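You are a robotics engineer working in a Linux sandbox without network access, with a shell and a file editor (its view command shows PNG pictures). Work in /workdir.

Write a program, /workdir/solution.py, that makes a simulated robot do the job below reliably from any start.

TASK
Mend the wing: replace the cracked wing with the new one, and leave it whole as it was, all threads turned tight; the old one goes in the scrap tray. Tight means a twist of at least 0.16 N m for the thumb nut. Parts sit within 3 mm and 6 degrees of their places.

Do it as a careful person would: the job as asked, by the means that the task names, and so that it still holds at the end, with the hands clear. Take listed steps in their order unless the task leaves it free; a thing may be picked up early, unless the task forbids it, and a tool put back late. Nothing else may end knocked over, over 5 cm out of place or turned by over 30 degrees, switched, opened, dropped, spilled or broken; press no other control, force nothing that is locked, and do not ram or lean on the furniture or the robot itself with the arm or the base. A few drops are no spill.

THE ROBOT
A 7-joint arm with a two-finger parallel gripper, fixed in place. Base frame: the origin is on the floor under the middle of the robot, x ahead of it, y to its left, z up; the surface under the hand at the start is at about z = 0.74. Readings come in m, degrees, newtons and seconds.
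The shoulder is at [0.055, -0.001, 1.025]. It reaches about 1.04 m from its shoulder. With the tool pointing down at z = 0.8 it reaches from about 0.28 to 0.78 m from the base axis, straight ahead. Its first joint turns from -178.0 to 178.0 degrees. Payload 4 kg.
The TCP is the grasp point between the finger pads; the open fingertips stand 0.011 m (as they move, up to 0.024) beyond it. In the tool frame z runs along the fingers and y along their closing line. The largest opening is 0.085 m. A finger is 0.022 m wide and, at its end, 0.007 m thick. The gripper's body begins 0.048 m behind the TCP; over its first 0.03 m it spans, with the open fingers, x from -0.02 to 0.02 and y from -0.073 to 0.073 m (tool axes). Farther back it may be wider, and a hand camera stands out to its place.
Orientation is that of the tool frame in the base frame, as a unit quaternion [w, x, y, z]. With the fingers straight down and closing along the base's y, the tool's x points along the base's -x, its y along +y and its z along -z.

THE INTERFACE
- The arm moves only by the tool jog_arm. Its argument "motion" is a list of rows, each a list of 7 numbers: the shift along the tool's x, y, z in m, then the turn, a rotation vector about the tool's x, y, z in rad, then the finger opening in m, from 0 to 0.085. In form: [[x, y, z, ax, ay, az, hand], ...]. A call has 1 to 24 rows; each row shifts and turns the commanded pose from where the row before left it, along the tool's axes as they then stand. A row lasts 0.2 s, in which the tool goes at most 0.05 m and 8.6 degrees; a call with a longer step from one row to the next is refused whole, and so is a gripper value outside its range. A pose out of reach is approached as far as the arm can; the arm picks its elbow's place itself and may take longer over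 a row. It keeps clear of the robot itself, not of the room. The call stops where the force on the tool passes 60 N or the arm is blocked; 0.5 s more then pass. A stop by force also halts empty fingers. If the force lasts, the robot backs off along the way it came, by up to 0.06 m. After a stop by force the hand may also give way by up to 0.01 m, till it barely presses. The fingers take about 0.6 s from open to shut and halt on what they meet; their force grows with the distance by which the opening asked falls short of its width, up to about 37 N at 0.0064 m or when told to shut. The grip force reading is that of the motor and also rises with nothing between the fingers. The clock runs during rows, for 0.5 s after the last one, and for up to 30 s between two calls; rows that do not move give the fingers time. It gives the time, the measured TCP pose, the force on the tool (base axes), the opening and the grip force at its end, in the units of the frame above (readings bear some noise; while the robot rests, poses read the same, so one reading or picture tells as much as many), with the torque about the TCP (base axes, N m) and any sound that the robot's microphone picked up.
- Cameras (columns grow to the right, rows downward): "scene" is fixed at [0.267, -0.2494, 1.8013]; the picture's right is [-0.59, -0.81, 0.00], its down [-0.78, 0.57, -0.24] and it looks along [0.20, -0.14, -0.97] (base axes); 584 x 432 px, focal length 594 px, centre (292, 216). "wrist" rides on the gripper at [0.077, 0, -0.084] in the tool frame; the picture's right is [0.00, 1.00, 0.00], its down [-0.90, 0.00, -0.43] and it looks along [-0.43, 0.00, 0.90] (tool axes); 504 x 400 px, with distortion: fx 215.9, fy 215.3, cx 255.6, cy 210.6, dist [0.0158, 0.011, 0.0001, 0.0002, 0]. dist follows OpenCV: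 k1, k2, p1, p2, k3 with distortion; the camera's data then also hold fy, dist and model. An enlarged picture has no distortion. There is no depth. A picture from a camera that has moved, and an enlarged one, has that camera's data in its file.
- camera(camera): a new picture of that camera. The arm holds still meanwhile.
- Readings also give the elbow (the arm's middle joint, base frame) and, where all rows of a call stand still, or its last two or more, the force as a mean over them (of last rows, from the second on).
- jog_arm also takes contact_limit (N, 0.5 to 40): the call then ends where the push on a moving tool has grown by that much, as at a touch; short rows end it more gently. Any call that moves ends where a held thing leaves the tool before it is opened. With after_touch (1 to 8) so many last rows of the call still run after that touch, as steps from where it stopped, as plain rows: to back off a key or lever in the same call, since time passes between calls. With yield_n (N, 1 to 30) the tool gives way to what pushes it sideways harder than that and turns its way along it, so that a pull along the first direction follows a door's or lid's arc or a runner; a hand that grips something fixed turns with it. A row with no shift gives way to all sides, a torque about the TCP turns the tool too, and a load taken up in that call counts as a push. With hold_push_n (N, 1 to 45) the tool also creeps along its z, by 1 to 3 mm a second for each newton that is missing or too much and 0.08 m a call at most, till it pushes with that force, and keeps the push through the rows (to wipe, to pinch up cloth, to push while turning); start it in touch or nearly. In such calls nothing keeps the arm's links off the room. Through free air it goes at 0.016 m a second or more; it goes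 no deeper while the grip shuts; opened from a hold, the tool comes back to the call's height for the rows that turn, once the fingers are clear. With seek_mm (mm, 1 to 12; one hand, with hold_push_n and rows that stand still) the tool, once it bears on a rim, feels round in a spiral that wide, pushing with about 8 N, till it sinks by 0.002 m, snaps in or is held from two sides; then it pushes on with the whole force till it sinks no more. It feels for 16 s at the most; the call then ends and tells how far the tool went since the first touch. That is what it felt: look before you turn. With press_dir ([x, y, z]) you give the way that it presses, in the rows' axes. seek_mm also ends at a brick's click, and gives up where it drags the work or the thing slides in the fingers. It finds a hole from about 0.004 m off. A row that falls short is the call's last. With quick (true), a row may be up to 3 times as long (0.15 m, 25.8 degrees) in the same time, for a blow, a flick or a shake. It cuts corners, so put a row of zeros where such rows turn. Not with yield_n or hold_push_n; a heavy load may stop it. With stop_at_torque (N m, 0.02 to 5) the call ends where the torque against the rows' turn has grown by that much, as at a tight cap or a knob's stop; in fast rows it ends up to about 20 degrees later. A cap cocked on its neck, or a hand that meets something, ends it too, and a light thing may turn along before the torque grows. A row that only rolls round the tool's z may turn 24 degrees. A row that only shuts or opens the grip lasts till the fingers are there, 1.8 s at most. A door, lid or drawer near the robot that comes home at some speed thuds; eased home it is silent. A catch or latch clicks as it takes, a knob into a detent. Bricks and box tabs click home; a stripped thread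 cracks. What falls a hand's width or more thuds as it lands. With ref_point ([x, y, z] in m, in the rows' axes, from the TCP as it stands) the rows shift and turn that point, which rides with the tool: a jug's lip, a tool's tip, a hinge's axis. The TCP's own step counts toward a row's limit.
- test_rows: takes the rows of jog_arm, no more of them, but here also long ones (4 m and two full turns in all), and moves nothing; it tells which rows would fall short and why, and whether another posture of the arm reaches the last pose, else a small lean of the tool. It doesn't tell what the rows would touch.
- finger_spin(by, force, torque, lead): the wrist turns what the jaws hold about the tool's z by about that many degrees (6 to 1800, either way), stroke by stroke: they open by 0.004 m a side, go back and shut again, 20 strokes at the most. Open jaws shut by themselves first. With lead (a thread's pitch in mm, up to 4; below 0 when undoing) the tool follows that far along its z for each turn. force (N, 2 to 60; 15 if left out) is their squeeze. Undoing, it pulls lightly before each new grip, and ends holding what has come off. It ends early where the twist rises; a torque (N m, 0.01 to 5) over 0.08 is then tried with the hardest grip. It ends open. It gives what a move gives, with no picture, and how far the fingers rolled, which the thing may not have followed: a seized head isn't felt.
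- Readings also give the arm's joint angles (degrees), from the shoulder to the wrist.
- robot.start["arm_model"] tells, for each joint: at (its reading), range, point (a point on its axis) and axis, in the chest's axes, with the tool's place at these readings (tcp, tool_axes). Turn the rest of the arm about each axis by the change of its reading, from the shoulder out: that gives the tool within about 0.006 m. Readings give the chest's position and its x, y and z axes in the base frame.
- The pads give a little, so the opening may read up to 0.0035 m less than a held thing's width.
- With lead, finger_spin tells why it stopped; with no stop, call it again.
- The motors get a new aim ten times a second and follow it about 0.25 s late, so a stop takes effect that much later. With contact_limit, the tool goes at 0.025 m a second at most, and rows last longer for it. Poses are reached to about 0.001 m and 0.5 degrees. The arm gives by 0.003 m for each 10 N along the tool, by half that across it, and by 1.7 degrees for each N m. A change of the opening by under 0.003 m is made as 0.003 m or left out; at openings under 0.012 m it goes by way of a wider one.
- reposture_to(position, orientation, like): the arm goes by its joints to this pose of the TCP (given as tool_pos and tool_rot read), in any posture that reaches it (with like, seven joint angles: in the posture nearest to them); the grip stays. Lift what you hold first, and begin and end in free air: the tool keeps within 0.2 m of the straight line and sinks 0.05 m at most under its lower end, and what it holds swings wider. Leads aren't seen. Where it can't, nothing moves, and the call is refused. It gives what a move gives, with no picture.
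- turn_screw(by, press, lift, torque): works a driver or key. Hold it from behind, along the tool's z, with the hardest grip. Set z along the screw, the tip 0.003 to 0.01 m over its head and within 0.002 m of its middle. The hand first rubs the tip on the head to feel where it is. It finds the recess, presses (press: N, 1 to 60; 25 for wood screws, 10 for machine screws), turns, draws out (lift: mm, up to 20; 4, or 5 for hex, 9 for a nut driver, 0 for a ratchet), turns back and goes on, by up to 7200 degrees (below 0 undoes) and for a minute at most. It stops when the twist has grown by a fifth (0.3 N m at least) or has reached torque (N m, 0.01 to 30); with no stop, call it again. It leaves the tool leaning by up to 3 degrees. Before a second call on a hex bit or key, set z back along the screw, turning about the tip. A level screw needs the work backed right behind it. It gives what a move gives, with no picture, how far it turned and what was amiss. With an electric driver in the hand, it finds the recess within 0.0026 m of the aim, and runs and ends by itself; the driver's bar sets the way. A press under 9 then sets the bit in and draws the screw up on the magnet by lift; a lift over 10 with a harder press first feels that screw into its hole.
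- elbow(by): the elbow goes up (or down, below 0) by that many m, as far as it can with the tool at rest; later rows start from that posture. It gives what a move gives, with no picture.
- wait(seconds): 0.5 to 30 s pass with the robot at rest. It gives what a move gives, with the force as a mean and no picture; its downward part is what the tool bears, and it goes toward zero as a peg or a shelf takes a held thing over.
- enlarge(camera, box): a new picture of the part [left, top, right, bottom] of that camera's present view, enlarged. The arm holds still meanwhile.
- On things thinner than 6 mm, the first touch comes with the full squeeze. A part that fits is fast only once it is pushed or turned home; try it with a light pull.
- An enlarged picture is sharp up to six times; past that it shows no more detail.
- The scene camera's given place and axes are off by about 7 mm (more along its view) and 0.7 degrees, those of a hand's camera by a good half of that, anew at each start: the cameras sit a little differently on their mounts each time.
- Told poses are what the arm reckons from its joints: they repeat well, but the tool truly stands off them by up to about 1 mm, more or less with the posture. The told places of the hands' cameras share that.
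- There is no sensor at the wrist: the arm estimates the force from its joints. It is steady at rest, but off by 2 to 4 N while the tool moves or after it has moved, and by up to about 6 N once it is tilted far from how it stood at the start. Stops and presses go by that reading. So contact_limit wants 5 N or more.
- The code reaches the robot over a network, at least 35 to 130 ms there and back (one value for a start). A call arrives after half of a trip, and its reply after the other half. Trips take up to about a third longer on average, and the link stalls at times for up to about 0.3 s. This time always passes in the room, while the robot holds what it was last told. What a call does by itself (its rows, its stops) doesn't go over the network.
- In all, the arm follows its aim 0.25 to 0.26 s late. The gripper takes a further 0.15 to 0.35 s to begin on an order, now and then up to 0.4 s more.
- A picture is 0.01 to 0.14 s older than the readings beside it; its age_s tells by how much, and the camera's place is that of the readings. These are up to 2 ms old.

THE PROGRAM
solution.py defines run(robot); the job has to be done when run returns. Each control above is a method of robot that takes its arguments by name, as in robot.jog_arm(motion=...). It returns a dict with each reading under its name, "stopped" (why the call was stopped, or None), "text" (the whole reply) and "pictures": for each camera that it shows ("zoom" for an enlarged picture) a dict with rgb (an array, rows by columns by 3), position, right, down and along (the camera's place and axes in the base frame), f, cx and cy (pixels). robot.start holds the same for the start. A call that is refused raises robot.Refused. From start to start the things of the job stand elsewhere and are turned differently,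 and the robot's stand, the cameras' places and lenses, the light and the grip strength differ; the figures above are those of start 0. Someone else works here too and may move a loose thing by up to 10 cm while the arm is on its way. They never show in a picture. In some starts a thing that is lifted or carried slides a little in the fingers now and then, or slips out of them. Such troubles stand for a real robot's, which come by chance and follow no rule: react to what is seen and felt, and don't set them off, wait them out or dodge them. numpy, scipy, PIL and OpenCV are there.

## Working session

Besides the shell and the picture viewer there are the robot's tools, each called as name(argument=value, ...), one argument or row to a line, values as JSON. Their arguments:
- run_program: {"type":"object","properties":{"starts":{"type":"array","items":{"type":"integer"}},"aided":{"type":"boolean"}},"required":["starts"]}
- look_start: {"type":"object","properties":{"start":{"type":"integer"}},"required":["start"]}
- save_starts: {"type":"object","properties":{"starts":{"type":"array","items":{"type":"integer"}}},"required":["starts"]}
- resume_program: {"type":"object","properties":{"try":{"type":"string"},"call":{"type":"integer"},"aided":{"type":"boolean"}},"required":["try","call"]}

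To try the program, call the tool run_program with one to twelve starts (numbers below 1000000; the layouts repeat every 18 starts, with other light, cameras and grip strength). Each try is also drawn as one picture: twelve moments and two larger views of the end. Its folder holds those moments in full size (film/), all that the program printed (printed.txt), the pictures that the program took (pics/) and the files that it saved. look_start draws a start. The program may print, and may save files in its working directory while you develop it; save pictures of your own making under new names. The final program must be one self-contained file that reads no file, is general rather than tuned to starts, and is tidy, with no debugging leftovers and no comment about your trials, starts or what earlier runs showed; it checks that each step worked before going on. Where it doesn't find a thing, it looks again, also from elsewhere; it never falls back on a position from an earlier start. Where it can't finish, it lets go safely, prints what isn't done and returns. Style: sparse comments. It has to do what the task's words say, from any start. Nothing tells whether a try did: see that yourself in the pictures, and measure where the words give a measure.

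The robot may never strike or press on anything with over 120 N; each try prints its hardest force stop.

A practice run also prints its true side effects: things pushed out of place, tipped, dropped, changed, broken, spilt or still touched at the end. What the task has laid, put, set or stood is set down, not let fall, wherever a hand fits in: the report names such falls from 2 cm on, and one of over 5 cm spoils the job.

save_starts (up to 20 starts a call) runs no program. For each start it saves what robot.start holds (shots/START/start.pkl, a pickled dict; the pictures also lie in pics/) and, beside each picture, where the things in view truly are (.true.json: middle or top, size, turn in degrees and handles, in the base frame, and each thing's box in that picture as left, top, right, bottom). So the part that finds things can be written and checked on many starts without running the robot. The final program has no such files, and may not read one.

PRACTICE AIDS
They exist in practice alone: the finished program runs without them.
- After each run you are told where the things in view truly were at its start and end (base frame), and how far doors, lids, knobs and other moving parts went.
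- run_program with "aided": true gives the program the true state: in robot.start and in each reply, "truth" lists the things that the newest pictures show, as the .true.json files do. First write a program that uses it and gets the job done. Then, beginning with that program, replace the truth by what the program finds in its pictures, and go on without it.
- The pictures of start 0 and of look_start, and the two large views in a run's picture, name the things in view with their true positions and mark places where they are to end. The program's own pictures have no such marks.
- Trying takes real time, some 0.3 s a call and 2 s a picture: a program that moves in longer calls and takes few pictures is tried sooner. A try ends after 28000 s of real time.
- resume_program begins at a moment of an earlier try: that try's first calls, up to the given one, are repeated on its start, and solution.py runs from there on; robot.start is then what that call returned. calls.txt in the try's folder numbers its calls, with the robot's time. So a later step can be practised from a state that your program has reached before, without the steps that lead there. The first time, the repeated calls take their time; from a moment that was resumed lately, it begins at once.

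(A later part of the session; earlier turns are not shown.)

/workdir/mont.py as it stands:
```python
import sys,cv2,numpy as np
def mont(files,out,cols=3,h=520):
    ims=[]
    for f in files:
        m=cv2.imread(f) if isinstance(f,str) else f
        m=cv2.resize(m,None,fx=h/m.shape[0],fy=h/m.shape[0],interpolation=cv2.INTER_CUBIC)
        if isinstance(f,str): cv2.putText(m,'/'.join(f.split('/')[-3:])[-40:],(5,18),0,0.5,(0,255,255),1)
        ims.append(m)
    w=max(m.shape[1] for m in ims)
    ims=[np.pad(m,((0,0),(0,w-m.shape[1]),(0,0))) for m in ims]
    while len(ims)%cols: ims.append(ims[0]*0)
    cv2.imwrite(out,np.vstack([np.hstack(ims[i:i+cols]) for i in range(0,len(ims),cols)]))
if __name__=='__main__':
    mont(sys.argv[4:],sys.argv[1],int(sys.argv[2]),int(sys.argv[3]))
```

```bash
cd /workdir && cat mk.sh && cat src/a_arm.py
```

```text
#!/bin/sh
cd /workdir
if [ "$1" = dbg ]; then cat src/a_arm.py src/b_see.py src/c_job.py src/x_dbg.py src/y_wrap.py $2 > solution.py; else cat src/a_arm.py src/b_see.py src/c_job.py > solution.py; fi
python3 -m py_compile solution.py
import copy

import cv2
import numpy as np
from scipy import ndimage as ndi
from scipy.optimize import least_squares
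from scipy.spatial.transform import Rotation as Rot

UP = np.array([0.0, 0.0, 1.0])
TIPS = 0.0238           # fingertips beyond the TCP at small openings


class Trouble(Exception):
    pass


def wrap(deg):
    return (deg + 180.0) % 360.0 - 180.0


def heading(deg):
    return np.array([np.cos(np.radians(deg)), np.sin(np.radians(deg)), 0.0])


def bearing(v):
    return np.degrees(np.arctan2(v[1], v[0]))


def flat(v):
    return float(np.hypot(v[0], v[1]))


def at_height(p, z):
    return np.array([p[0], p[1], z])


def turn(rotvec):
    return Rot.from_rotvec(rotvec).as_matrix()


def rotvec(R):
    return Rot.from_matrix(R).as_rotvec()


def about_z(deg):
    return turn(np.radians(deg) * UP)


def pointing_down(yaw):
    return about_z(yaw) @ np.diag([1.0, -1.0, -1.0])


def yaw_and_lean(R):
    axis = np.cross(-UP, R[:, 2])
    size = np.linalg.norm(axis)
    lean = axis / max(size, 1e-9) * np.arctan2(size, -R[2, 2])
    return bearing((turn(-lean) @ R)[:, 0]), lean


class Arm:
    """Absolute moves on top of the relative rows; p and R are the commanded pose."""

    def __init__(self, robot):
        self.robot = robot
        self.reading = start = robot.start
        model = start["arm_model"]
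        joints = np.array(model["point"])
        self.shoulder = start["chest position"] + at_height(joints[0], joints[1][2]) @ np.array(start["chest axes"])
        self.reach = np.linalg.norm(joints[3] - joints[1]) + np.linalg.norm(joints[5] - joints[3]) - 0.007
        self.hand_length = np.linalg.norm(model["tcp"] - joints[5])
        self.hand = min(0.085, start["width"])
        self.p, self.R = self.pos, self.rot

    @property
    def pos(self):
        return np.array(self.reading["tool_pos"])

    @property
    def rot(self):
        return Rot.from_quat(np.roll(self.reading["tool_rot"], -1)).as_matrix()

    @property
    def width(self):
        return self.reading["width"]

    @property
    def push(self):
        return np.linalg.norm(self.reading["contact_force"])

    def wrist_angle(self, p, yaw):
        return wrap(yaw - bearing(p - self.shoulder))

    def reaching(self, p, R):
        """R, leant outward just as far as it takes to reach p."""
        axis = np.cross(heading(bearing(p - self.shoulder)), UP)
        for lean in np.radians(np.arange(0, 40, 0.1)):
            leant = turn(lean * axis) @ R
            if np.linalg.norm(p - self.hand_length * leant[:, 2] - self.shoulder) < self.reach:
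                return leant
        raise Trouble("a place is out of reach")

    def jog(self, rows, **options):
        """False if the rows were stopped."""
        rows = [[float(x) for x in row] for row in rows]
        for i in range(0, len(rows), 24):
            self.reading = self.robot.jog_arm(motion=rows[i:i + 24], **options)
            for row in rows[i:i + 24]:
                self.p, self.R = self.p + self.R @ row[:3], self.R @ turn(row[3:6])
            self.hand = row[6]
            if self.reading["stopped"]:
                self.p, self.R = self.pos, self.rot
                return False
        return True

    def rows(self, p, R, hand, step):
        """Rows of a straight move that keeps the last joint off its end stop."""
        (yaw0, lean0), (yaw1, lean1) = yaw_and_lean(self.R), yaw_and_lean(R)
        swing = (self.wrist_angle(p, yaw1) - self.wrist_angle(self.p, yaw0)
                 + wrap(bearing(p - self.shoulder) - bearing(self.p - self.shoulder)))
        angle = abs(swing) + np.degrees(np.linalg.norm(lean1 - lean0))
        count = int(max(np.linalg.norm(p - self.p) / step, angle / 8.3)) + 1
        rows, here = [], self.R
        for share in np.arange(1, count + 1) / count:
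            then = turn(lean0 + share * (lean1 - lean0)) @ pointing_down(yaw0 + share * swing)
            rows.append([*((p - self.p) / count @ here), *rotvec(here.T @ then), hand])
            here = then
        return rows

    def move(self, p, R=None, hand=None, step=0.035, rest=0, **options):
        R = self.reaching(p, self.R if R is None else R)
        hand = self.hand if hand is None else hand
        return self.jog(self.rows(p, R, hand, step) + [[0] * 6 + [hand]] * rest, **options)

    def rise(self, dz, **options):
        return self.move(self.p + dz * UP, **options)

    def settle(self, p, R, tolerance=0.0005, tries=6):
        """Small corrections are ignored by the arm, so each goes by way of a hop."""
        R = self.reaching(p, R)
        for _ in range(tries):
            if self.push > 10:
                return False
            off, twist = self.pos - self.p, rotvec(self.R.T @ self.rot)
            self.p = self.p + np.where(abs(off) > 0.001, off, 0.35 * off)
            self.R = self.R @ turn(np.where(abs(twist) > 0.008, twist, 0.5 * twist))
            error = p - self.pos
            if flat(error) < tolerance and abs(error[2]) < 0.0009 and np.linalg.norm(rotvec(R.T @ self.rot)) < 0.009:
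                break
            self.jog(self.rows(p + 0.002 * UP, R, self.hand, 0.01)
                     + [[*(-0.002 * UP @ R), 0, 0, 0, self.hand], [0] * 6 + [self.hand]])
        return np.linalg.norm(p - self.pos) < 0.0025

    def fingers(self, opening):
        self.jog([[0] * 6 + [opening]] * 2)

    def rolls(self, deg, dz, hand):
        """Rows that turn the tool by deg about the vertical while it rises by dz."""
        count = int(abs(deg) / 23.9) + 1
        return [[0, 0, -dz / count, 0, 0, -np.radians(deg) / count, hand]] * count
```

```bash
cd /workdir && cat src/b_see.py
```

```text
class Pose:
    def __init__(self, p, R):
        self.p, self.R = np.asarray(p, float), R

    def at(self, *local):
        return self.p + self.R @ local

    def local(self, points):
        return (points - self.p) @ self.R

    def then(self, inner):
        return Pose(self.at(*inner.p), self.R @ inner.R)

    def inverse(self):
        return Pose(-self.p @ self.R, self.R.T)

    def raised(self, dz):
        return Pose(self.p + dz * UP, self.R)

    def turned(self, deg):
        return Pose(self.p, self.R @ about_z(deg))

    @property
    def yaw(self):
        return bearing(self.R[:, 0])

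    @property
    def tilt(self):
        return np.degrees(np.arccos(np.clip(self.R[2, 2], -1, 1)))


class View:
    """A picture and its camera; fix is the correction of the camera's place and axes."""

    def __init__(self, picture, place=None, fix=(0.0,) * 6):
        self.rgb = picture["rgb"]
        self.focal = np.array([picture["f"], picture.get("fy", picture["f"])])
        self.middle = np.array([picture["cx"], picture["cy"]]) - 0.5
        self.dist = picture.get("dist", (0.0, 0.0))
        self.told_axes = Rot.from_matrix(np.column_stack([picture[k] for k in ("right", "down", "along")])).as_matrix()
        self.told_place = np.array(picture["position"] if place is None else place)
        self.fix = fix
        self.fields = {}

    @property
    def pose(self):
        return Pose(self.told_place, self.told_axes).then(Pose(self.fix[:3], turn(self.fix[3:])))

    def bulge(self, xy):
        r2 = np.minimum((xy ** 2).sum(-1, keepdims=True), 4.0)
        return 1 + self.dist[0] * r2 + self.dist[1] * r2 ** 2

    def project(self, points):
        q = self.pose.local(points)
        xy = q[..., :2] / np.maximum(q[..., 2:], 0.005)
        return xy * self.bulge(xy) * self.focal + self.middle

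    def on_plane(self, pixels, z):
        xy = (np.asarray(pixels) - self.middle) / self.focal
        xy = xy / self.bulge(xy / self.bulge(xy / self.bulge(xy)))
        camera = self.pose
        ray = np.concatenate([xy, np.ones_like(xy[..., :1])], -1) @ camera.R.T
        return camera.p + ray * (z - camera.p[2]) / np.minimum(ray[..., 2:], -0.02)

    def scale(self, point):
        """Pixels per metre at that point."""
        return self.focal[0] / max(self.pose.local(point)[2], 0.02)

    def sample(self, image, pixels):
        pixels = np.clip(pixels, -9, 9999).astype(np.float32)
        return cv2.remap(image, pixels[..., 0], pixels[..., 1], cv2.INTER_LINEAR)

    def edges(self, blur):
        """Edge directions as doubled-angle vectors, near unit length on any clear edge."""
        if not self.fields:
            image = cv2.GaussianBlur(np.sqrt(self.rgb.astype(np.float32) + 4), (0, 0), 1.0)
            gy, gx = np.gradient(image, axis=(0, 1))
            xx, yy, xy = (gx * gx).sum(2), (gy * gy).sum(2), (gx * gy).sum(2)
            size = np.sqrt(xx + yy) + 1e-6
            self.fields[0] = np.dstack([yy - xx, -2 * xy]) / (size * (size + 0.25))[..., None]
        blur = max(0.5, round(2 * blur) / 2)
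        if blur not in self.fields:
            self.fields[blur] = cv2.GaussianBlur(self.fields[0], (0, 0), blur)
        return self.fields[blur]


class Outline:
    """Points along a part's edges, from lines given in mm."""

    def __init__(self, *groups, rough=0.0):
        self.rough = rough
        points, tangents = [], []
        for spacing, lines in groups:
            for line in lines:
                for a, b in zip(np.array(line[:-1], float), np.array(line[1:], float)):
                    length = np.linalg.norm(b - a)
                    count = max(1, round(length / spacing))
                    points += [a + (b - a) * (i + 0.5) / count for i in range(count)]
                    tangents += [(b - a) / length] * count
        self.points, self.tangents = np.array(points) / 1000, np.array(tangents) / 1000

    def mirrored(self):
        other = copy.copy(self)
        other.points, other.tangents = self.points * (-1, 1, 1), self.tangents * (-1, 1, 1)
        return other

    def scores(self, views, ps, Rs, blur):
        """How well the outline lies on the pictures' edges at each pose; blur in metres."""
        points = self.points @ np.swapaxes(Rs, -1, -2) + ps[:, None]
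        ahead = points + self.tangents @ np.swapaxes(Rs, -1, -2)
        total = 0.0
        for view in views:
            pixels = view.project(points)
            du, dv = np.moveaxis(view.project(ahead) - pixels, -1, 0)
            edge = view.sample(view.edges(max(blur, self.rough) * view.scale(ps.mean(0))), pixels)
            total = total + ((edge[..., 0] * (du * du - dv * dv) + edge[..., 1] * 2 * du * dv)
                             / (du * du + dv * dv + 1e-9)).mean(1)
        return total / len(views)

    def refine(self, views, pose, free="xyc", coarse=0.002, fine=0.00005):
        """Climbs to the best pose. free: shifts along (x, y, z) and turns about (a, b, c) the part's axes."""
        grid = np.zeros((3 ** len(free), 6))
        grid[:, ["xyzabc".index(k) for k in free]] = np.indices((3,) * len(free)).reshape(len(free), -1).T - 1
        grid[:, 3:] /= np.sqrt(np.maximum((self.points ** 2).sum(1, keepdims=True) - self.points ** 2, 1e-4).max(0))
        grid = grid[np.argsort(abs(grid).sum(1))]
        step = coarse
        while step >= fine:
            turns = turn(step * grid[:, 3:])
            for _ in range(12):
                ps, Rs = pose.p + step * grid[:, :3] @ pose.R.T, pose.R @ turns
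                best = self.scores(views, ps, Rs, step).argmax()
                pose = Pose(ps[best], Rs[best])
                if best == 0:
                    break
            step /= 2
        return pose, self.scores(views, pose.p[None], pose.R[None], 0)[0]

    def search(self, views, guesses, radius, step, free="xyc", keep=4):
        """The best pose, and its score, within a level radius of any of the guesses."""
        span = np.arange(-int(radius / step), int(radius / step) + 1) * step
        shifts = np.array([(x, y, 0.0) for x in span for y in span])
        peaks = []
        for guess in guesses:
            scores = self.scores(views, guess.p + shifts, guess.R[None], 0.6 * step).reshape(len(span), -1)
            peaks += [(scores.flat[i], Pose(guess.p + shifts[i], guess.R))
                      for i in np.flatnonzero(scores == ndi.maximum_filter(scores, 3))]
        peaks.sort(key=lambda peak: -peak[0])
        return max((self.refine(views, pose, free, step / 2) for _, pose in peaks[:keep]), key=lambda fit: fit[1])


def ring(x, radius, z, count=16):
    return [(x + radius * np.cos(a), radius * np.sin(a), z) for a in np.linspace(0, 2 * np.pi, count + 1)]


def both_ends(x, profile):
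    return [[(side * x, y, z) for y, z in profile] for side in (1, -1)]


def lengthwise(x, profile):
    return [[(-x, y, z), (x, y, z)] for y, z in profile]


def rectangle(x, y, z, corner):
    return both_ends(x, [(corner - y, z), (y - corner, z)]) + lengthwise(x - corner, [(y, z), (-y, z)])


def bores(radius, top):
    return [ring(32, radius, top, 24), ring(-32, radius, top, 24)]


def bores_from_one_end(radius, top):
    return bores(radius, top) + [line[8:17] for line in bores(radius, 0)]


WING_FOLDS = [(-40, 2), (19.7, 2), (38.1, 14.8), (38.1, 28.7), (40.6, 28.7)]
WING_PLATES = both_ends(109.1, [(-42, 12), (8, 38), (44, 38)]) + both_ends(73.4, [(-36, 6), (4, 24), (38, 28)])
WING = Outline((7, lengthwise(108, WING_FOLDS)), (5, WING_PLATES + bores(3.9, 2)))
WING_AT_HAND = Outline((8, [[(-20, y, z), (85, y, z)] for y, z in WING_FOLDS[:2]]),
                       (8, [[(12, y, z), (85, y, z)] for y, z in WING_FOLDS[3:]]), (5, bores_from_one_end(3.9, 2)))
MOUNTED_WING = Outline((7, lengthwise(108, WING_FOLDS)), (5, WING_PLATES + bores(11.5, 20)))
CLAMP = Outline((3, rectangle(46, 11, 4, 4) + rectangle(11, 7, 15, 2) + bores(3.6, 4)))
CLAMP_AT_HAND = Outline((2, [[(18, y, 4), (42, y, 4)] for y in (11, -11)] + both_ends(46, [(-7, 4), (7, 4)])),
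                        (3, bores_from_one_end(3.6, 4)))
NUT = Outline((9, [ring(0, 3.2, 14, 32), ring(0, 11.5, 14, 97)]), rough=0.0003)
TRAY = Outline((12, rectangle(137.5, 75, 36, 10) + rectangle(134.5, 72, 36, 10)))


def colour(rgb, name):
    hue, saturation, value = cv2.split(cv2.cvtColor(cv2.blur(rgb, (2, 2)).astype(np.float32) / 255, cv2.COLOR_RGB2HSV))
    if name == "beige":
        warmth = cv2.blur(saturation * np.cos(np.radians(hue - 45)), (5, 5))
        return (abs(warmth - np.median(warmth[value > 0.3]) - 0.2) < 0.12) & (value > 0.25) & (saturation < 0.35)
    if name == "black":
        return (value < 0.55 * np.percentile(value, 75)) & (saturation * value < 0.1)
    low, high = {"red": (-20, 8), "orange": (8, 31), "yellow": (33, 68)}[name]
    return (wrap(hue) > low) & (wrap(hue) < high) & (saturation > 0.35) & (value > 0.2)


def patches(view, tint, z, area):
    """Middles of the patches of that colour and about that area, as if at height z; likeliest first."""
    mask = cv2.morphologyEx(colour(view.rgb, tint).astype(np.uint8), cv2.MORPH_OPEN, np.ones((3, 3)))
    found = []
    for contour in cv2.findContours(mask, cv2.RETR_EXTERNAL, cv2.CHAIN_APPROX_SIMPLE)[0]:
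        shape = view.on_plane(contour[:, 0], z)[:, :2].astype(np.float32)
        ratio = cv2.contourArea(shape) / area
        if 0.2 < ratio < 4:
            found.append((abs(np.log(ratio)), at_height(cv2.minAreaRect(shape)[0], z)))
    return [middle for _, middle in sorted(found, key=lambda patch: patch[0])]


class Eye:
    """The wrist camera. All its views share one correction, which calibration fills in."""

    def __init__(self, robot, arm):
        self.robot, self.arm, self.fix = robot, arm, np.zeros(6)
        self.in_tool = View(robot.start["pictures"]["wrist"], fix=self.fix)
        self.in_tool.told_place = (self.in_tool.told_place - arm.pos) @ arm.rot
        self.in_tool.told_axes = arm.rot.T @ self.in_tool.told_axes

    def view(self, picture):
        view = View(picture, fix=self.fix)
        view.told_place = self.arm.pos + view.told_axes @ (self.in_tool.told_place @ self.in_tool.told_axes)
        return view

    def whole(self):
        return self.view(self.robot.camera(camera="wrist")["pictures"]["wrist"])

    def zoom(self, points, margin):
        points = Pose(self.arm.pos, self.arm.rot).local(np.atleast_2d(points))
        size = np.array(self.in_tool.rgb.shape[1::-1])
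        around = np.vstack([points + margin * axis for axis in np.vstack([np.eye(3), -np.eye(3)])])
        pixels = np.clip(self.in_tool.project(around), 0, size)
        half = size / 2 * np.clip((np.ptp(pixels, axis=0) / size).max(), 1 / 6, 0.99)
        middle = np.clip((pixels.min(0) + pixels.max(0)) / 2, half, size - half)
        box = [int(round(x)) for x in (*(middle - half), *(middle + half))]
        return self.view(self.robot.enlarge(camera="wrist", box=box)["pictures"]["zoom"])
```

```bash
cd /workdir && sed -n 1,420p src/c_job.py
```

```text
# Heights over the table
WING_SEAT, CLAMP_SEAT, NUT_SEAT, NUT_LOOSE, STUD_TOP, TRAY_FLOOR = 0.070, 0.072, 0.0762, 0.0825, 0.088, 0.004
TRAVEL = 0.15

STUDS = (0.032, -0.032)
PITCH = 0.001
SWING = 30              # degrees each way at which the fingers still clear the clamp's knob
TIGHT = 0.16
TOUCH = 6


class Lost(Trouble):
    """A part is not where, or not held as, it was thought to be."""


class Part:
    """Frame: the middle of the underside, x lengthwise, y to the rear. hold is where the fingertips go."""
    squeeze = 0.0

    def __init__(self, name, tint, pose=None):
        self.name, self.tint, self.pose = name, tint, pose


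class Nut(Part):
    outline, at_hand, play = NUT, NUT, "xyz"
    size, grain, yaws = (0.024, 0.024, 0.014), 0.001, [0]
    hold, width, opening, squeeze = (0, 0, 0.0018), 0.0235, 0.031, 0.012


class Clamp(Part):
    outline, at_hand, play = CLAMP, CLAMP_AT_HAND, "xyzbc"
    size, grain, yaws = (0.092, 0.022, 0.016), 0.002, range(0, 180, 5)
    hold, width, opening = (0, 0, 0.0056), 0.014, 0.026


class Wing(Part):
    outline, at_hand, play = WING, WING_AT_HAND, "xyzabc"
    size, grain, yaws = (0.221, 0.086, 0.038), 0.004, range(0, 360, 4)
    hold, width, opening = (0, 0.0394, 0.0165), 0.0025, 0.016


class Tray(Part):
    outline = TRAY
    size, grain, yaws = (0.275, 0.15, 0.036), 0.005, range(0, 180, 4)


class Job:
    def __init__(self, robot):
        self.robot = robot
        self.arm = Arm(robot)
        self.eye = Eye(robot, self.arm)
        self.table = 0.74
        self.mount = self.work_yaw = None
        self.held = self.grasp = None
        self.nuts = [Nut("first nut", "yellow"), Nut("second nut", "yellow")]
        self.clamp = Clamp("clamp", "black")
        self.old_wing, self.new_wing = Wing("cracked wing", "beige"), Wing("new wing", "orange")
        self.tray = Tray("scrap tray", "red")

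    # Getting about

    @property
    def tool(self):
        return Pose(self.arm.pos, self.arm.rot)

    def go(self, p, R=None, **options):
        arrived = self.arm.move(p, R, **options)
        self.check_held()
        if not arrived:
            raise Lost("the arm was stopped on its way")

    def travel(self, p, R, hand=None):
        """Up to a height that clears the work, then over; ends at p or above it."""
        level = self.table + TRAVEL
        if self.arm.p[2] < level - 0.003:
            self.go(at_height(self.arm.p, level))
        self.go(at_height(p, max(level, p[2])), R, hand=hand, rest=2)

    def camera_to(self, place, yaw, lean):
        R = pointing_down(yaw) @ turn([0, np.radians(lean), 0])
        self.travel(place - R @ self.eye.in_tool.pose.p, R)

    def survey(self, x=0.0, y=-0.2):
        self.camera_to(self.mount.at(x, y, 0.49), self.mount.yaw + 90, 32)
        return self.eye.whole()

    # Finding things

    def spot_mount(self, view):
        """The grey wing with its two nuts, which tells it from the leaflet's orange ones."""
        orange, fits = colour(view.rgb, "orange").astype(np.float32), []
        for nut in patches(view, "yellow", self.table + STUD_TOP, 0.00045)[:12]:
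            guesses = [Pose(at_height(nut, self.table + WING_SEAT) - x * heading(yaw), about_z(yaw))
                       for yaw in Wing.yaws for x in STUDS]
            pose, score = MOUNTED_WING.search([view], guesses, 0.004, 0.004, keep=2)
            floor = view.project(np.array([[pose.at(x, -0.02, 0) for x in (-0.05, 0, 0.05)]]))
            if score > 0.35 and view.sample(orange, floor).mean() < 0.5:
                fits.append((score, pose))
        return max(fits, key=lambda fit: fit[0])[1] if fits else None

    def find_mount(self):
        scene = View(self.robot.start["pictures"]["scene"])
        seen = self.spot_mount(scene)
        ahead = bearing((seen.p if seen else scene.on_plane(scene.middle, self.table)) - self.arm.shoulder)
        for aside, out in ((0, 0.42), (25, 0.48), (-25, 0.48), (-60, 0.42), (0, 0.34), (60, 0.42)):
            place = at_height(self.arm.shoulder + out * heading(ahead + aside), self.table + 0.49)
            self.camera_to(place, ahead + aside, 32)
            wing = self.spot_mount(self.eye.whole())
            if wing:
                view = self.eye.zoom(wing.p, 0.13)
                wing, score = MOUNTED_WING.search([view], [wing, wing.turned(180)], 0.004, 0.002)
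                if score > 0.3:
                    self.mount = wing.raised(-WING_SEAT)
                    self.work_yaw = min((wing.yaw, wing.yaw + 180), key=lambda y: abs(self.arm.wrist_angle(wing.p, y)))
                    return
        raise Trouble("the mounted wing was not found")

    def calibrate(self):
        """Looks at the nuts from several sides and solves for the mount's place and the camera's error together."""
        views, side = [], np.sign(wrap(self.work_yaw - self.mount.yaw - 90))
        for yaw, lean, ahead, y, height in ((-90, 0, 0.03, 0.0, 0.15), (-90, 20, -0.02, -0.08, 0.17),
                                            (-125, 0, 0.05, 0.0, 0.2), (-20, 32, 0.0, -0.08, 0.19),
                                            (125, 10, 0.02, -0.04, 0.24), (90, 25, -0.03, 0.0, 0.17),
                                            (90, 0, 0.03, -0.08, 0.15), (90, -18, 0.075, 0.01, 0.125)):
            yaw = self.mount.yaw + 90 + side * yaw
            self.camera_to(self.mount.at(0, y, STUD_TOP + height) + ahead * heading(yaw), yaw, lean)
            views.append(self.eye.zoom([self.mount.at(x, 0, STUD_TOP) for x in STUDS], 0.03))
        first = self.mount

        def misses(state):
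            self.mount, self.eye.fix[:] = Pose(first.p + state[:3], first.R @ turn(state[3] * UP)), state[4:]
            off = [(view.project(self.mount.at(*top)) - pixel) / view.scale(self.mount.at(*top)) / 0.0001
                   for view, top, pixel in sightings]
            return np.concatenate(off + [state[4:7] / 0.005, state[7:] / 0.01])

        state, height = np.zeros(10), Nut.size[2]
        for radius in (0.024, 0.003):
            fits = [(view, x, *NUT.search([view], [self.seat_of(NUT_SEAT, x)], radius, 0.001, "xy"))
                    for view in views for x in STUDS]
            sightings = [(view, (x, 0, NUT_SEAT + height), view.project(nut.at(0, 0, height)))
                         for view, x, nut, score in fits if score > 0.2]
            state = least_squares(misses, state, x_scale=0.001, loss="soft_l1").x
            error = np.median(abs(misses(state)))
        if len(sightings) < 10 or error > 3:
            raise Trouble("the nuts could not be measured")
        self.table = self.mount.p[2]
        self.old_wing.pose, self.clamp.pose = self.seat_of(WING_SEAT), self.seat_of(CLAMP_SEAT)
        for nut, x in zip(self.nuts, STUDS):
            nut.pose = self.seat_of(NUT_SEAT, x)

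    def seat_of(self, height, x=0.0):
        return Pose(self.mount.at(x, 0, height), self.mount.R)

    def sightings(self, part, view):
        places = patches(view, part.tint, self.table + part.size[2] / 2, part.size[0] * part.size[1])
        others = [view.on_plane(view.project(nut.pose.at(0, 0, 0.007)), self.table + 0.007)
                  for nut in self.nuts if part in self.nuts and nut is not part]
        return [p for p in places if self.mount.local(p)[1] < 0.17 and 0.2 < flat(p - self.arm.shoulder) < 0.85
                and all(flat(p - other) > 0.012 for other in others)]

    def leads(self, part):
        """Places worth a close look: where the part last was, then what the surveys turn up."""
        if part.pose:
            yield part.pose.p
        for x, y in ((0, -0.2), (-0.2, -0.15), (0.2, -0.15), (0, -0.3)):
            yield from self.sightings(part, self.survey(x, y))[:3]

    def close_views(self, part, place):
        height = 0.23 + 0.45 * part.size[0]
        x, y, _ = self.mount.local(place)
        self.camera_to(self.mount.at(x, min(y - 0.15 * height, 0.0), height), self.work_yaw, 8)
        near = [p for p in self.sightings(part, self.eye.whole()) if flat(p - place) < 0.02 + 0.3 * part.size[0]]
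        place = near[0] if near else place
        views = [self.eye.zoom(place, 0.03 + 0.55 * part.size[0])]
        self.camera_to(self.mount.at(x, y + (0.3 if y < -0.12 else -0.55) * height, height), self.work_yaw, 8)
        return views + [self.eye.zoom(place, 0.03 + 0.55 * part.size[0])], place

    def locate(self, part):
        for place in self.leads(part):
            views, place = self.close_views(part, place)
            for heights in ([0.0], np.arange(3 * part.grain, 0.09, 3 * part.grain)):
                guesses = [Pose(at_height(place, self.table + z), about_z(yaw)) for z in heights for yaw in part.yaws]
                pose, score = part.outline.search(views, guesses, 0.015 + 4 * part.grain, part.grain, "xyzc")
                tilted, better = part.outline.refine(views, pose, "xyzabc", part.grain)
                if tilted.tilt > 4 and better > score + 0.03:
                    pose, score = tilted, better
                elif abs(pose.p[2] - self.table) < 0.0015:
                    pose, score = part.outline.refine(views, Pose(at_height(pose.p, self.table), pose.R), coarse=0.0005)
                if score > 0.35:
                    part.pose = pose
                    return
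        raise Trouble(f"the {part.name} was not found")

    def at_hand(self, part, guesses, radius, free):
        """Fits the part, at or in the fingers, to a new picture."""
        guess = guesses[0]
        outline = part.at_hand if guess.R[:, 0] @ self.arm.rot[:, 0] > 0 else part.at_hand.mirrored()
        view = self.eye.zoom(guess.p + np.clip(outline.points, -0.04, 0.04) @ guess.R.T, 0.012)
        return outline.search([view], guesses, radius, 0.001, free, keep=2)

    # Handling parts

    def check_held(self):
        if self.held and self.arm.width < max(0.0012, self.held.width - 0.005):
            part, self.held = self.held, None
            part.pose = self.tool.then(self.grasp)
            raise Lost(f"the {part.name} slipped out of the fingers")

    def measure_grasp(self, free=None):
        """Parts may slide in the fingers, so their place in the hand is measured anew."""
        guesses = [self.tool.then(self.grasp).raised(dz) for dz in np.arange(-0.011, 0.005, 0.001)]
        pose, score = self.at_hand(self.held, guesses, 0.0 if free else 0.002, free or self.held.play)
        if score > 0.15:
            self.grasp = self.tool.inverse().then(pose)

    def grip_pose(self, part, yaw):
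        return part.pose.then(Pose(part.hold + TIPS * UP, pointing_down(yaw)))

    def grip_yaw(self, part, goal):
        """The tool's turn on the part that suits the wrist both here and at the goal."""
        if isinstance(part, Nut):
            return self.work_yaw - part.pose.yaw

        def cost(yaw):
            here = self.arm.wrist_angle(part.pose.at(*part.hold), part.pose.yaw + yaw)
            there = self.arm.wrist_angle(goal.p, goal.yaw + yaw if isinstance(part, Wing) else self.work_yaw)
            return abs(here - there) + 1000 * (abs(here) > 155)
        return min((0, 180), key=cost)

    def pick(self, part, goal):
        arm, yaw = self.arm, self.grip_yaw(part, goal)
        above = self.grip_pose(part, yaw).then(Pose(-0.02 * UP, np.eye(3)))
        self.travel(above.p, above.R, part.opening)
        self.go(above.p, above.R, step=0.02, rest=2)
        pose, score = self.at_hand(part, [part.pose], 0.006, "xy" if isinstance(part, Nut) else "xyc")
        if score < 0.18:
            raise Lost(f"the {part.name} is not where it was")
        part.pose = pose
        grip = self.grip_pose(part, yaw)
        if not any(arm.move(grip.p, grip.R, step=0.004, rest=1, contact_limit=TOUCH + 1) for _ in range(2)) \
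                and np.linalg.norm(arm.pos - grip.p) > 0.004:
            raise Lost(f"the fingers met something at the {part.name}")
        arm.settle(grip.p, grip.R, 0.0007, 3)
        arm.fingers(part.squeeze)
        if abs(arm.width - part.width) > min(0.003, 0.6 * part.width):
            raise Lost(f"the {part.name} was not gripped")
        self.held, self.grasp = part, self.tool.inverse().then(pose)
        clear = arm.p + (0.022 if pose.p[2] > self.table + 0.02 else 0.006) * UP
        for _ in range(3):
            lifted = arm.move(clear, step=0.003, contact_limit=TOUCH + 2)
            self.check_held()
            if lifted:
                return
        raise Lost(f"the {part.name} does not lift")

    def tool_for(self, target):
        """The tool's pose, leant if need be, that puts the held part at target."""
        R = level = target.R @ self.grasp.R.T
        for _ in range(3):
            R = self.arm.reaching(target.p - R @ self.grasp.p, level)
        return target.p - R @ self.grasp.p, R

    def nearest_turn(self, target, yaw):
        """target, turned as the held part's symmetry allows so that the tool comes nearest to yaw."""
        change = wrap(yaw - bearing((target.R @ self.grasp.R.T)[:, 0]))
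        if isinstance(self.held, Nut):
            return target.turned(change)
        return target.turned(180) if isinstance(self.held, Clamp) and abs(change) > 90 else target

    def lower(self, z):
        """Lowers the held part until it bears on something; returns how far above z it stopped."""
        for _ in range(2):
            gap = self.tool.then(self.grasp).p[2] - z
            self.arm.rise(-gap - 0.002, step=0.002, rest=1, contact_limit=TOUCH)
            self.check_held()
            if self.tool.then(self.grasp).p[2] - z > 0.002:
                self.measure_grasp("z")
            gap = self.tool.then(self.grasp).p[2] - z
            if gap < 0.002:
                break
        return gap

    def release(self):
        part, self.held = self.held, None
        part.pose = self.tool.then(self.grasp)
        self.arm.fingers(part.opening)
        self.arm.rise(0.025, step=0.01)

    def set_down(self, target, clearance):
        target = self.nearest_turn(target, self.work_yaw)
        self.travel(*self.tool_for(target))
        self.go(*self.tool_for(target.raised(clearance)), step=0.025)
        if self.lower(target.p[2]) > 0.012:
            raise Lost(f"something is in the way of the {self.held.name}")
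        self.release()

    def over_studs(self, target, yaw):
        """Brings the held part down over the studs to target; it stays in the fingers."""
        target = self.nearest_turn(target, yaw)
        above = target.raised(self.table + STUD_TOP + 0.004 - target.p[2])
        self.travel(*self.tool_for(above))
        self.go(*self.tool_for(above.raised(0.01)), rest=2)
        self.measure_grasp()
        for x, y in ((0, 0), (0, 0), (1, 0), (-1, 0), (0, 1), (0, -1), (2, 0), (-2, 0)):
            aim = above.then(Pose((0.0012 * x, 0.0012 * y, 0), np.eye(3)))
            self.go(*self.tool_for(aim), step=0.005, rest=2)
            self.measure_grasp()
            self.arm.settle(*self.tool_for(aim), 0.0004)
            gap = self.lower(target.p[2])
            if gap < 0.0025:
                return
            self.go(self.arm.p + (above.p[2] - target.p[2] - gap) * UP, step=0.003)
        raise Lost(f"the {self.held.name} does not go over the stud")

    # Parking

    def clutter(self, view, points):
        """Which of these points on the table show anything but bare table."""
        pixels = view.project(points)
        tinted = sum(colour(view.rgb, tint) for tint in ("red", "orange", "yellow"))
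        busy = (tinted > 0) | (np.linalg.norm(view.edges(1.5), axis=2) > 0.3)
        return view.sample((~busy).astype(np.float32), pixels) < 0.5

    def free_spot(self, part):
        view = self.survey()
        x, y = np.mgrid[-0.36:0.36:0.004, -0.42:0.0:0.004]
        points = self.mount.p + np.dstack([x, y, 0 * x]) @ self.mount.R.T
        taken = self.clutter(view, points) | ((abs(x) < 0.12) & (y > -0.09))
        taken = ndi.maximum_filter1d(taken, int(part.size[0] / 0.004), axis=0)
        room = np.minimum(ndi.distance_transform_edt(~taken) * 0.004, 0.075)
        reach = np.linalg.norm((points - self.arm.shoulder)[..., :2], axis=2)
        merit = np.where((reach > 0.27) & (reach < 0.66), room - 0.08 * np.hypot(x, y + 0.16), -1)
        best = np.unravel_index(merit.argmax(), merit.shape)
        if room[best] < 0.03:
            raise Trouble(f"there is no room to put the {part.name} down")
        return Pose(points[best], self.mount.R)

    def park(self, spot):
        part = self.held
        for _ in range(3):
            self.travel(*self.tool_for(self.nearest_turn(spot, self.work_yaw)))
            view = self.eye.whole()
            x, y = np.mgrid[-0.03:0.05:0.004, -0.04:0.04:0.004]
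            pixels = view.project(spot.p + np.dstack([x, y, 0 * x]) @ about_z(self.work_yaw).T)
            if view.sample((colour(view.rgb, "red") | colour(view.rgb, "orange")).astype(np.float32), pixels).mean() < 0.03:
                return self.set_down(spot, 0.016)
            spot = self.free_spot(part)
        raise Trouble(f"there is no room to put the {part.name} down")

    # Threads

    def nut_height(self, x):
        """How far the nut on that stud stands above its seat, seen from the hand around it."""
        guesses = [self.seat_of(NUT_SEAT + dz, x) for dz in np.arange(-0.002, 0.013, 0.001)]
        pose, score = self.at_hand(Nut, guesses, 0.0, "z")
        if score < 0.12:
            raise Lost("the nut is not on its stud")
        return pose.p[2] - self.table - NUT_SEAT

    def around_nut(self, x, height, yaw):
        """Sets the open fingers round the nut, by way of a lift if they are not nearly there."""
        arm = self.arm
        p, R = self.mount.at(x, 0, NUT_SEAT + height + 0.004 + TIPS), pointing_down(self.work_yaw + yaw)
        if arm.hand != Nut.opening:
            arm.fingers(Nut.opening)
        for attempt in range(3):
            if attempt or np.linalg.norm(arm.pos - p) > 0.004 or arm.push > 10:
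                if flat(arm.pos - p) > 0.02:
                    self.travel(p, R)
                else:
                    arm.move(at_height(arm.p, p[2] + 0.016), step=0.005)
                arm.move(p + 0.016 * UP, R, rest=1)
                arm.settle(p + 0.016 * UP, R, 0.001)
                arm.move(p, R, step=0.004, rest=1, contact_limit=TOUCH + 1)
                if np.linalg.norm(arm.pos - p) > 0.004:
                    continue
            if arm.settle(p, R, 0.0008, 4):
                return
        raise Lost("the fingers do not get round the nut")

    def spin(self, x, height, way, strokes):
        """way: 1 undoes, -1 does up."""
        dz = way * PITCH * 2 * SWING / 360
        for stroke in range(strokes):
            self.around_nut(x, max(0.0, height + stroke * dz), -way * SWING)
            self.arm.jog([[0] * 6 + [Nut.squeeze]] + self.arm.rolls(2 * way * SWING, dz, Nut.squeeze)
                         + [[0] * 6 + [Nut.opening]] + self.arm.rolls(-2 * way * SWING, 0, Nut.opening))

    def lifts_off(self, x, height):
        arm = self.arm
        self.around_nut(x, height, -SWING)
        arm.fingers(Nut.squeeze)
        before = arm.pos[2]
        arm.rise(0.003, step=0.002, rest=1)
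        free = arm.pos[2] - before > 0.0018 and self.nut_height(x) > height + 0.0015
        arm.rise(-0.003, step=0.002)
        arm.fingers(Nut.opening)
        return free

    def unscrew(self, nut, x):
        self.around_nut(x, 0.0, -SWING)
        height = self.nut_height(x)
        for _ in range(20):
            left = (NUT_LOOSE - NUT_SEAT - height) / PITCH * 360 / (2 * SWING)
            self.spin(x, height, 1, int(np.clip(left + 3, 3, 9)))
            before, height = height, self.nut_height(x)
            nut.pose = self.seat_of(NUT_SEAT + height, x)
            if height > 0.003 and (left < 7 or height - before < 0.0003) and self.lifts_off(x, height):
                return
        raise Trouble(f"the {nut.name} does not come off")

    def twist(self, x, yaw):
        """Turns the nut on with the hardest grip; returns the twist that it bears at rest."""
        arm = self.arm
        self.around_nut(x, 0.0, yaw)
        arm.fingers(0.0)
        arm.jog(arm.rolls(-12, 0, 0.0) + [[0] * 7] * 2)
        loaded = arm.reading["moment"][2]
```

```bash
cd /workdir && sed -n '421,900p' src/c_job.py; cat src/x_dbg.py src/y_wrap.py; cat lg.py pv.py; ls
```

```text
        arm.fingers(Nut.opening)
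        return loaded - arm.reading["moment"][2]

    def screw_down(self, nut, x):
        height = self.nut_height(x)
        stalls = 0
        while height > 0.0006:
            self.spin(x, height, -1, int(np.clip(height / PITCH * 360 / (2 * SWING), 2, 9)))
            before, height = height, self.nut_height(x)
            stalls += before - height < 0.0002
            if stalls > 3:
                raise Trouble(f"the {nut.name} does not run down its thread")
        nut.pose = self.seat_of(NUT_SEAT, x)
        for _ in range(8):
            self.spin(x, 0.0, -1, 2)
            twists = sorted(self.twist(x, yaw) for yaw in (SWING, SWING - 10, SWING - 20))
            if twists[1] > TIGHT and twists[2] > 1.4 * TIGHT:
                print(f"The {nut.name} bears {twists[2]:.2f} N m.")
                self.arm.rise(0.025, step=0.01)
                return
        raise Trouble(f"the {nut.name} does not come tight")

    # The steps

    def persist(self, part, step, look=True):
        """Runs a step that moves a part; if the part goes astray, finds it and begins the step again."""
        for _ in range(6):
            try:
                if look:
                    self.locate(part)
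                return step()
            except Lost as lost:
                print(f"Trying again: {lost}.")
                self.let_go()
                look = True
        raise Trouble(f"the {part.name} keeps going astray")

    def put_aside(self, part, spot):
        def step():
            if part.pose.p[2] > self.table + 0.002:
                self.pick(part, spot)
                self.park(spot)
        self.persist(part, step, look=False)

    def take_off_nuts(self):
        for nut, x in zip(self.nuts, STUDS):
            spot = self.free_spot(nut)
            self.unscrew(nut, x)
            self.put_aside(nut, spot)

    def take_off_clamp(self):
        self.put_aside(self.clamp, self.free_spot(self.clamp))

    def in_tray(self):
        corners = [self.old_wing.pose.at(x, y, 0) for x in (-0.11, 0.11) for y in (-0.042, 0.044)]
        return (abs(self.tray.pose.local(np.array(corners))) < (0.138, 0.075, 0.01)).all()

    def scrap_old_wing(self):
        def bed():
            turned = abs(wrap(self.tray.pose.yaw - self.mount.yaw)) > 90
            return self.tray.pose.turned(180 * turned).raised(TRAY_FLOOR)

        def step():
            self.locate(self.tray)
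            if self.in_tray():
                return
            self.pick(self.old_wing, bed())
            self.travel(*self.tool_for(bed().then(Pose((0, -0.1, 0), np.eye(3)))))
            guesses = [self.tray.pose.turned(yaw) for yaw in range(-40, 41, 4)]
            pose, score = TRAY.search([self.eye.whole()], guesses, 0.12, Tray.grain)
            if score > 0.35 and flat(pose.p - self.tray.pose.p) > 0.008:
                self.tray.pose = pose
            self.set_down(bed(), 0.045)
            self.locate(self.old_wing)
            self.locate(self.tray)
            if not self.in_tray():
                raise Lost("the cracked wing is not in the tray")
        self.persist(self.old_wing, step, look=False)

    def check_seated(self, part, seat):
        views, _ = self.close_views(part, seat.p)
        part.pose, score = part.outline.refine(views, seat, "xyzabc")
        if score < 0.2 or np.linalg.norm(part.pose.p - seat.p) > 0.0035 or part.pose.tilt > 5:
            raise Lost(f"the {part.name} does not sit in its place")

    def fit(self, part, seat):
        def step():
            self.pick(part, seat)
            if isinstance(part, Wing):
                x, y, _ = self.mount.local(self.arm.p)
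                if y > -0.06:
                    self.travel(self.mount.at(x, -0.08, 0), self.arm.R)
            self.over_studs(seat, self.work_yaw)
            self.release()
            self.check_seated(part, seat)
        self.persist(part, step)

    def fit_wing(self):
        self.fit(self.new_wing, self.seat_of(WING_SEAT))

    def fit_clamp(self):
        self.fit(self.clamp, self.seat_of(CLAMP_SEAT))

    def fit_nuts(self):
        for nut, x in zip(self.nuts, STUDS):
            def step():
                seat = self.seat_of(NUT_LOOSE, x)
                self.pick(nut, seat)
                self.over_studs(seat, self.work_yaw + SWING)
                self.held, nut.pose = None, seat
                self.arm.jog(self.arm.rolls(-2 * SWING, -0.001, Nut.squeeze) + [[0] * 6 + [Nut.opening]]
                             + self.arm.rolls(2 * SWING, 0.002, Nut.opening) + [[0] * 6 + [Nut.opening]])
                self.screw_down(nut, x)
            self.persist(nut, step)

    def let_go(self):
        """Sets what is held down on whatever is under it, and lifts the hand clear."""
        arm = self.arm
        if self.held:
            if arm.push < TOUCH:
                arm.rise(self.table - self.tool.then(self.grasp).p[2] - 0.002, step=0.004, contact_limit=TOUCH)
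            self.release()
        elif arm.hand < arm.width:
            arm.fingers(min(0.085, max(0.016, arm.width + 0.008)))
        arm.move(at_height(arm.p, max(arm.p[2], self.table + TRAVEL)), step=0.015)


def run(robot):
    job = Job(robot)
    steps = [("find the mount", job.find_mount), ("measure the mount", job.calibrate),
             ("take off the nuts", job.take_off_nuts), ("take off the clamp", job.take_off_clamp),
             ("scrap the cracked wing", job.scrap_old_wing), ("fit the new wing", job.fit_wing),
             ("fit the clamp", job.fit_clamp), ("fit and tighten the nuts", job.fit_nuts)]
    for done, (_, step) in enumerate(steps):
        try:
            step()
        except (Trouble, robot.Refused) as trouble:
            print(f"Stopped: {trouble}. Not done: {', '.join(name for name, _ in steps[done:])}.")
            job.let_go()
            return
    job.survey()
    print("The wing is replaced and both nuts are tight.")

import pickle, time
class Spy:
    def __init__(s, robot):
        s.r=robot; s.start=dict(robot.start); s.Refused=robot.Refused; s.n=0; s.calls=0; s.truth={}; s.tag=''; s.last=robot.start
        s.log=open('log.txt','w')
        if 'arm_model' not in s.start:
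            s.start['arm_model']={'point': [[0.06, 0.0, -0.1284], [0.0548, -0.0012, 0.0], [0.0633, -0.0679, 0.1995], [0.0843, -0.1318, 0.3989], [0.1328, -0.3307, 0.3594], [0.1545, -0.4324, 0.3394], [0.1548, -0.4328, 0.1719]],'tcp': [0.1548, -0.4331, 0.0299]}
        s.note(robot.start)
    def note(s,r):
        s.things=r.get('truth',[])
    def get(s,name): return [t for t in s.things if t['name']==name and 'centre' in t]
    def tr(s):
        return ' '.join('%s%s y%s t%s'%(t['name'][:5],t['centre'],t['yaw'],t['tilt']) for t in s.things if t['name'] in('thumb nut','wing clamp','new wing','cracked wing') or 'spacer' in t['name'])
    def jog_arm(s,**k):
        r=s.last=s.r.jog_arm(**k); s.note(r); s.calls+=1
        R=Rot.from_quat(np.roll(r['tool_rot'],-1)).as_matrix(); y,l=yaw_and_lean(R)
        ex={a:v for a,v in r.items() if not a.startswith('stopped') and a not in ('clock','tool_pos','tool_rot','contact_force','mean force','moment','width','grasp_force','stops so far','stopped','text','truth','pictures','elbow','joint angles','chest position','chest axes',"joints allow a turn about the tool's z of")}
        print(s.tag,r['clock'],r['tool_pos'],'y%.1f l%.1f'%(y,np.degrees(np.linalg.norm(l))),'F',r['contact_force'],'Mz',r['moment'][2],'w',r['width'],r['grasp_force'],(r['stopped'] or '')[:150],ex or '','|',s.tr(),file=s.log,flush=True)
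        return r
    def keep(s,r,kind):
        s.note(r); s.n+=1; s.calls+=1
        P=dict(list(r['pictures'].values())[0]); P['reading']={k:v for k,v in s.last.items() if k not in('pictures','truth','text')}; P['truth']=s.things
        name='p%03d_%s_%s'%(s.n,s.tag,kind); pickle.dump(P,open(name+'.pkl','wb')); print('   PIC',name,file=s.log)
        return r
    def camera(s,**k): return s.keep(s.r.camera(**k),k['camera'][0])
    def enlarge(s,**k): return s.keep(s.r.enlarge(**k),'z')
    def __getattr__(s,a): return getattr(s.r,a)

_run=run
def _fmt(x):
    if isinstance(x,Pose): return 'P(%s y%.1f t%.1f)'%(np.round(x.p,4).tolist(),x.yaw,x.tilt)
    if isinstance(x,Part): return x.name
    if isinstance(x,np.ndarray): return str(np.round(x,4).tolist()) if x.size<4 else '..'
    if isinstance(x,(float,np.floating)): return '%.4f'%x
    if isinstance(x,tuple): return '('+','.join(map(_fmt,x))+')'
    if isinstance(x,(list,View,type)) or callable(x): return '..'
    return str(x)
def _trace(S):
    def deco(n,f):
        def g(self,*a,**k):
            old=S.tag; S.tag=n; print('> ',n,_fmt(a),file=S.log,flush=True)
            try:
                r=f(self,*a,**k)
                ex=''
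                if n in('measure_grasp','pick'): ex=_fmt(self.grasp)+' world '+_fmt(self.tool.then(self.grasp))
                if n in('locate','check_seated'): ex=_fmt(a[0].pose)
                if n in('calibrate','find_mount'): ex=_fmt(self.mount)+' fix '+str(self.eye.fix.round(5).tolist())
                print('< ',n,_fmt(r),ex,'|',S.tr(),file=S.log,flush=True); return r
            except Exception as e:
                print('! ',n,repr(e),'|',S.tr(),file=S.log,flush=True); raise
            finally:
                S.tag=old
                if n in('calibrate','unscrew','put_aside','scrap_old_wing','fit','screw_down'):
                    pickle.dump(dict(clock=S.last['clock'],fix=self.eye.fix.tolist(),table=float(self.table),work_yaw=float(self.work_yaw),hand=self.arm.hand,
                      poses=[None if p is None else (p.p.tolist(),p.R.tolist()) for p in [self.mount]+[q.pose for q in self.nuts+[self.clamp,self.old_wing,self.new_wing,self.tray]]]),open('state_%04d_%s.pk'%(S.calls,n),'wb'))
        return g
    for n in 'find_mount spot_mount calibrate locate at_hand measure_grasp pick lower set_down over_studs free_spot park nut_height spin lifts_off unscrew twist screw_down put_aside scrap_old_wing check_seated fit let_go survey right roll_over final_check'.split():
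        if hasattr(Job,n): setattr(Job,n,deco(n,getattr(Job,n)))
    f=Outline.search
    def g(self,*a,**k):
        t=time.time(); r=f(self,*a,**k)
        if S.tag not in('calibrate','at_hand'): print('   search',len(self.points),_fmt(r),'%.1fs'%(time.time()-t),file=S.log)
        return r
    Outline.search=g
def run(robot):
    S=Spy(robot); _trace(S); _run(S)
import sys,re
# lg.py run tagregex [from] [to] [things regex]
L=[l.rstrip() for l in open(f'runs/{sys.argv[1]}/log.txt') if re.match(sys.argv[2],l)]
a=int(sys.argv[3]) if len(sys.argv)>3 else 0; b=int(sys.argv[4]) if len(sys.argv)>4 and sys.argv[4]!='e' else None
for l in L[a:b]:
    h,_,t=l.partition('|'); k=sys.argv[5] if len(sys.argv)>5 else 'NONE'
    print(re.sub(r'(?<!\d)0\.','.',(h+' '.join(m for m in re.findall(r'\w[\w ]{4}\[.*?\] y\S+ t\S+',t) if re.match(k,m)))).replace(', ',','))
import sys,glob,pickle,cv2,numpy as np
from mont import mont
# pv.py cols h globs...
ims=[]
for g in sys.argv[3:]:
    for f in sorted(glob.glob('runs/'+g+'*.pkl')):
        m=pickle.load(open(f,'rb'))['rgb'][:,:,::-1].copy(); cv2.putText(m,f[5:-4],(3,14),0,0.5,(0,255,255),1); ims.append(m)
mont(ims,'v/a.png',int(sys.argv[1]),int(sys.argv[2]))
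__pycache__
ba.py
base.py
cal1.npy
lg.py
mk.sh
mont.py
pics
pv.py
runs
shots
solution.py
src
start0
tl.py
v
```

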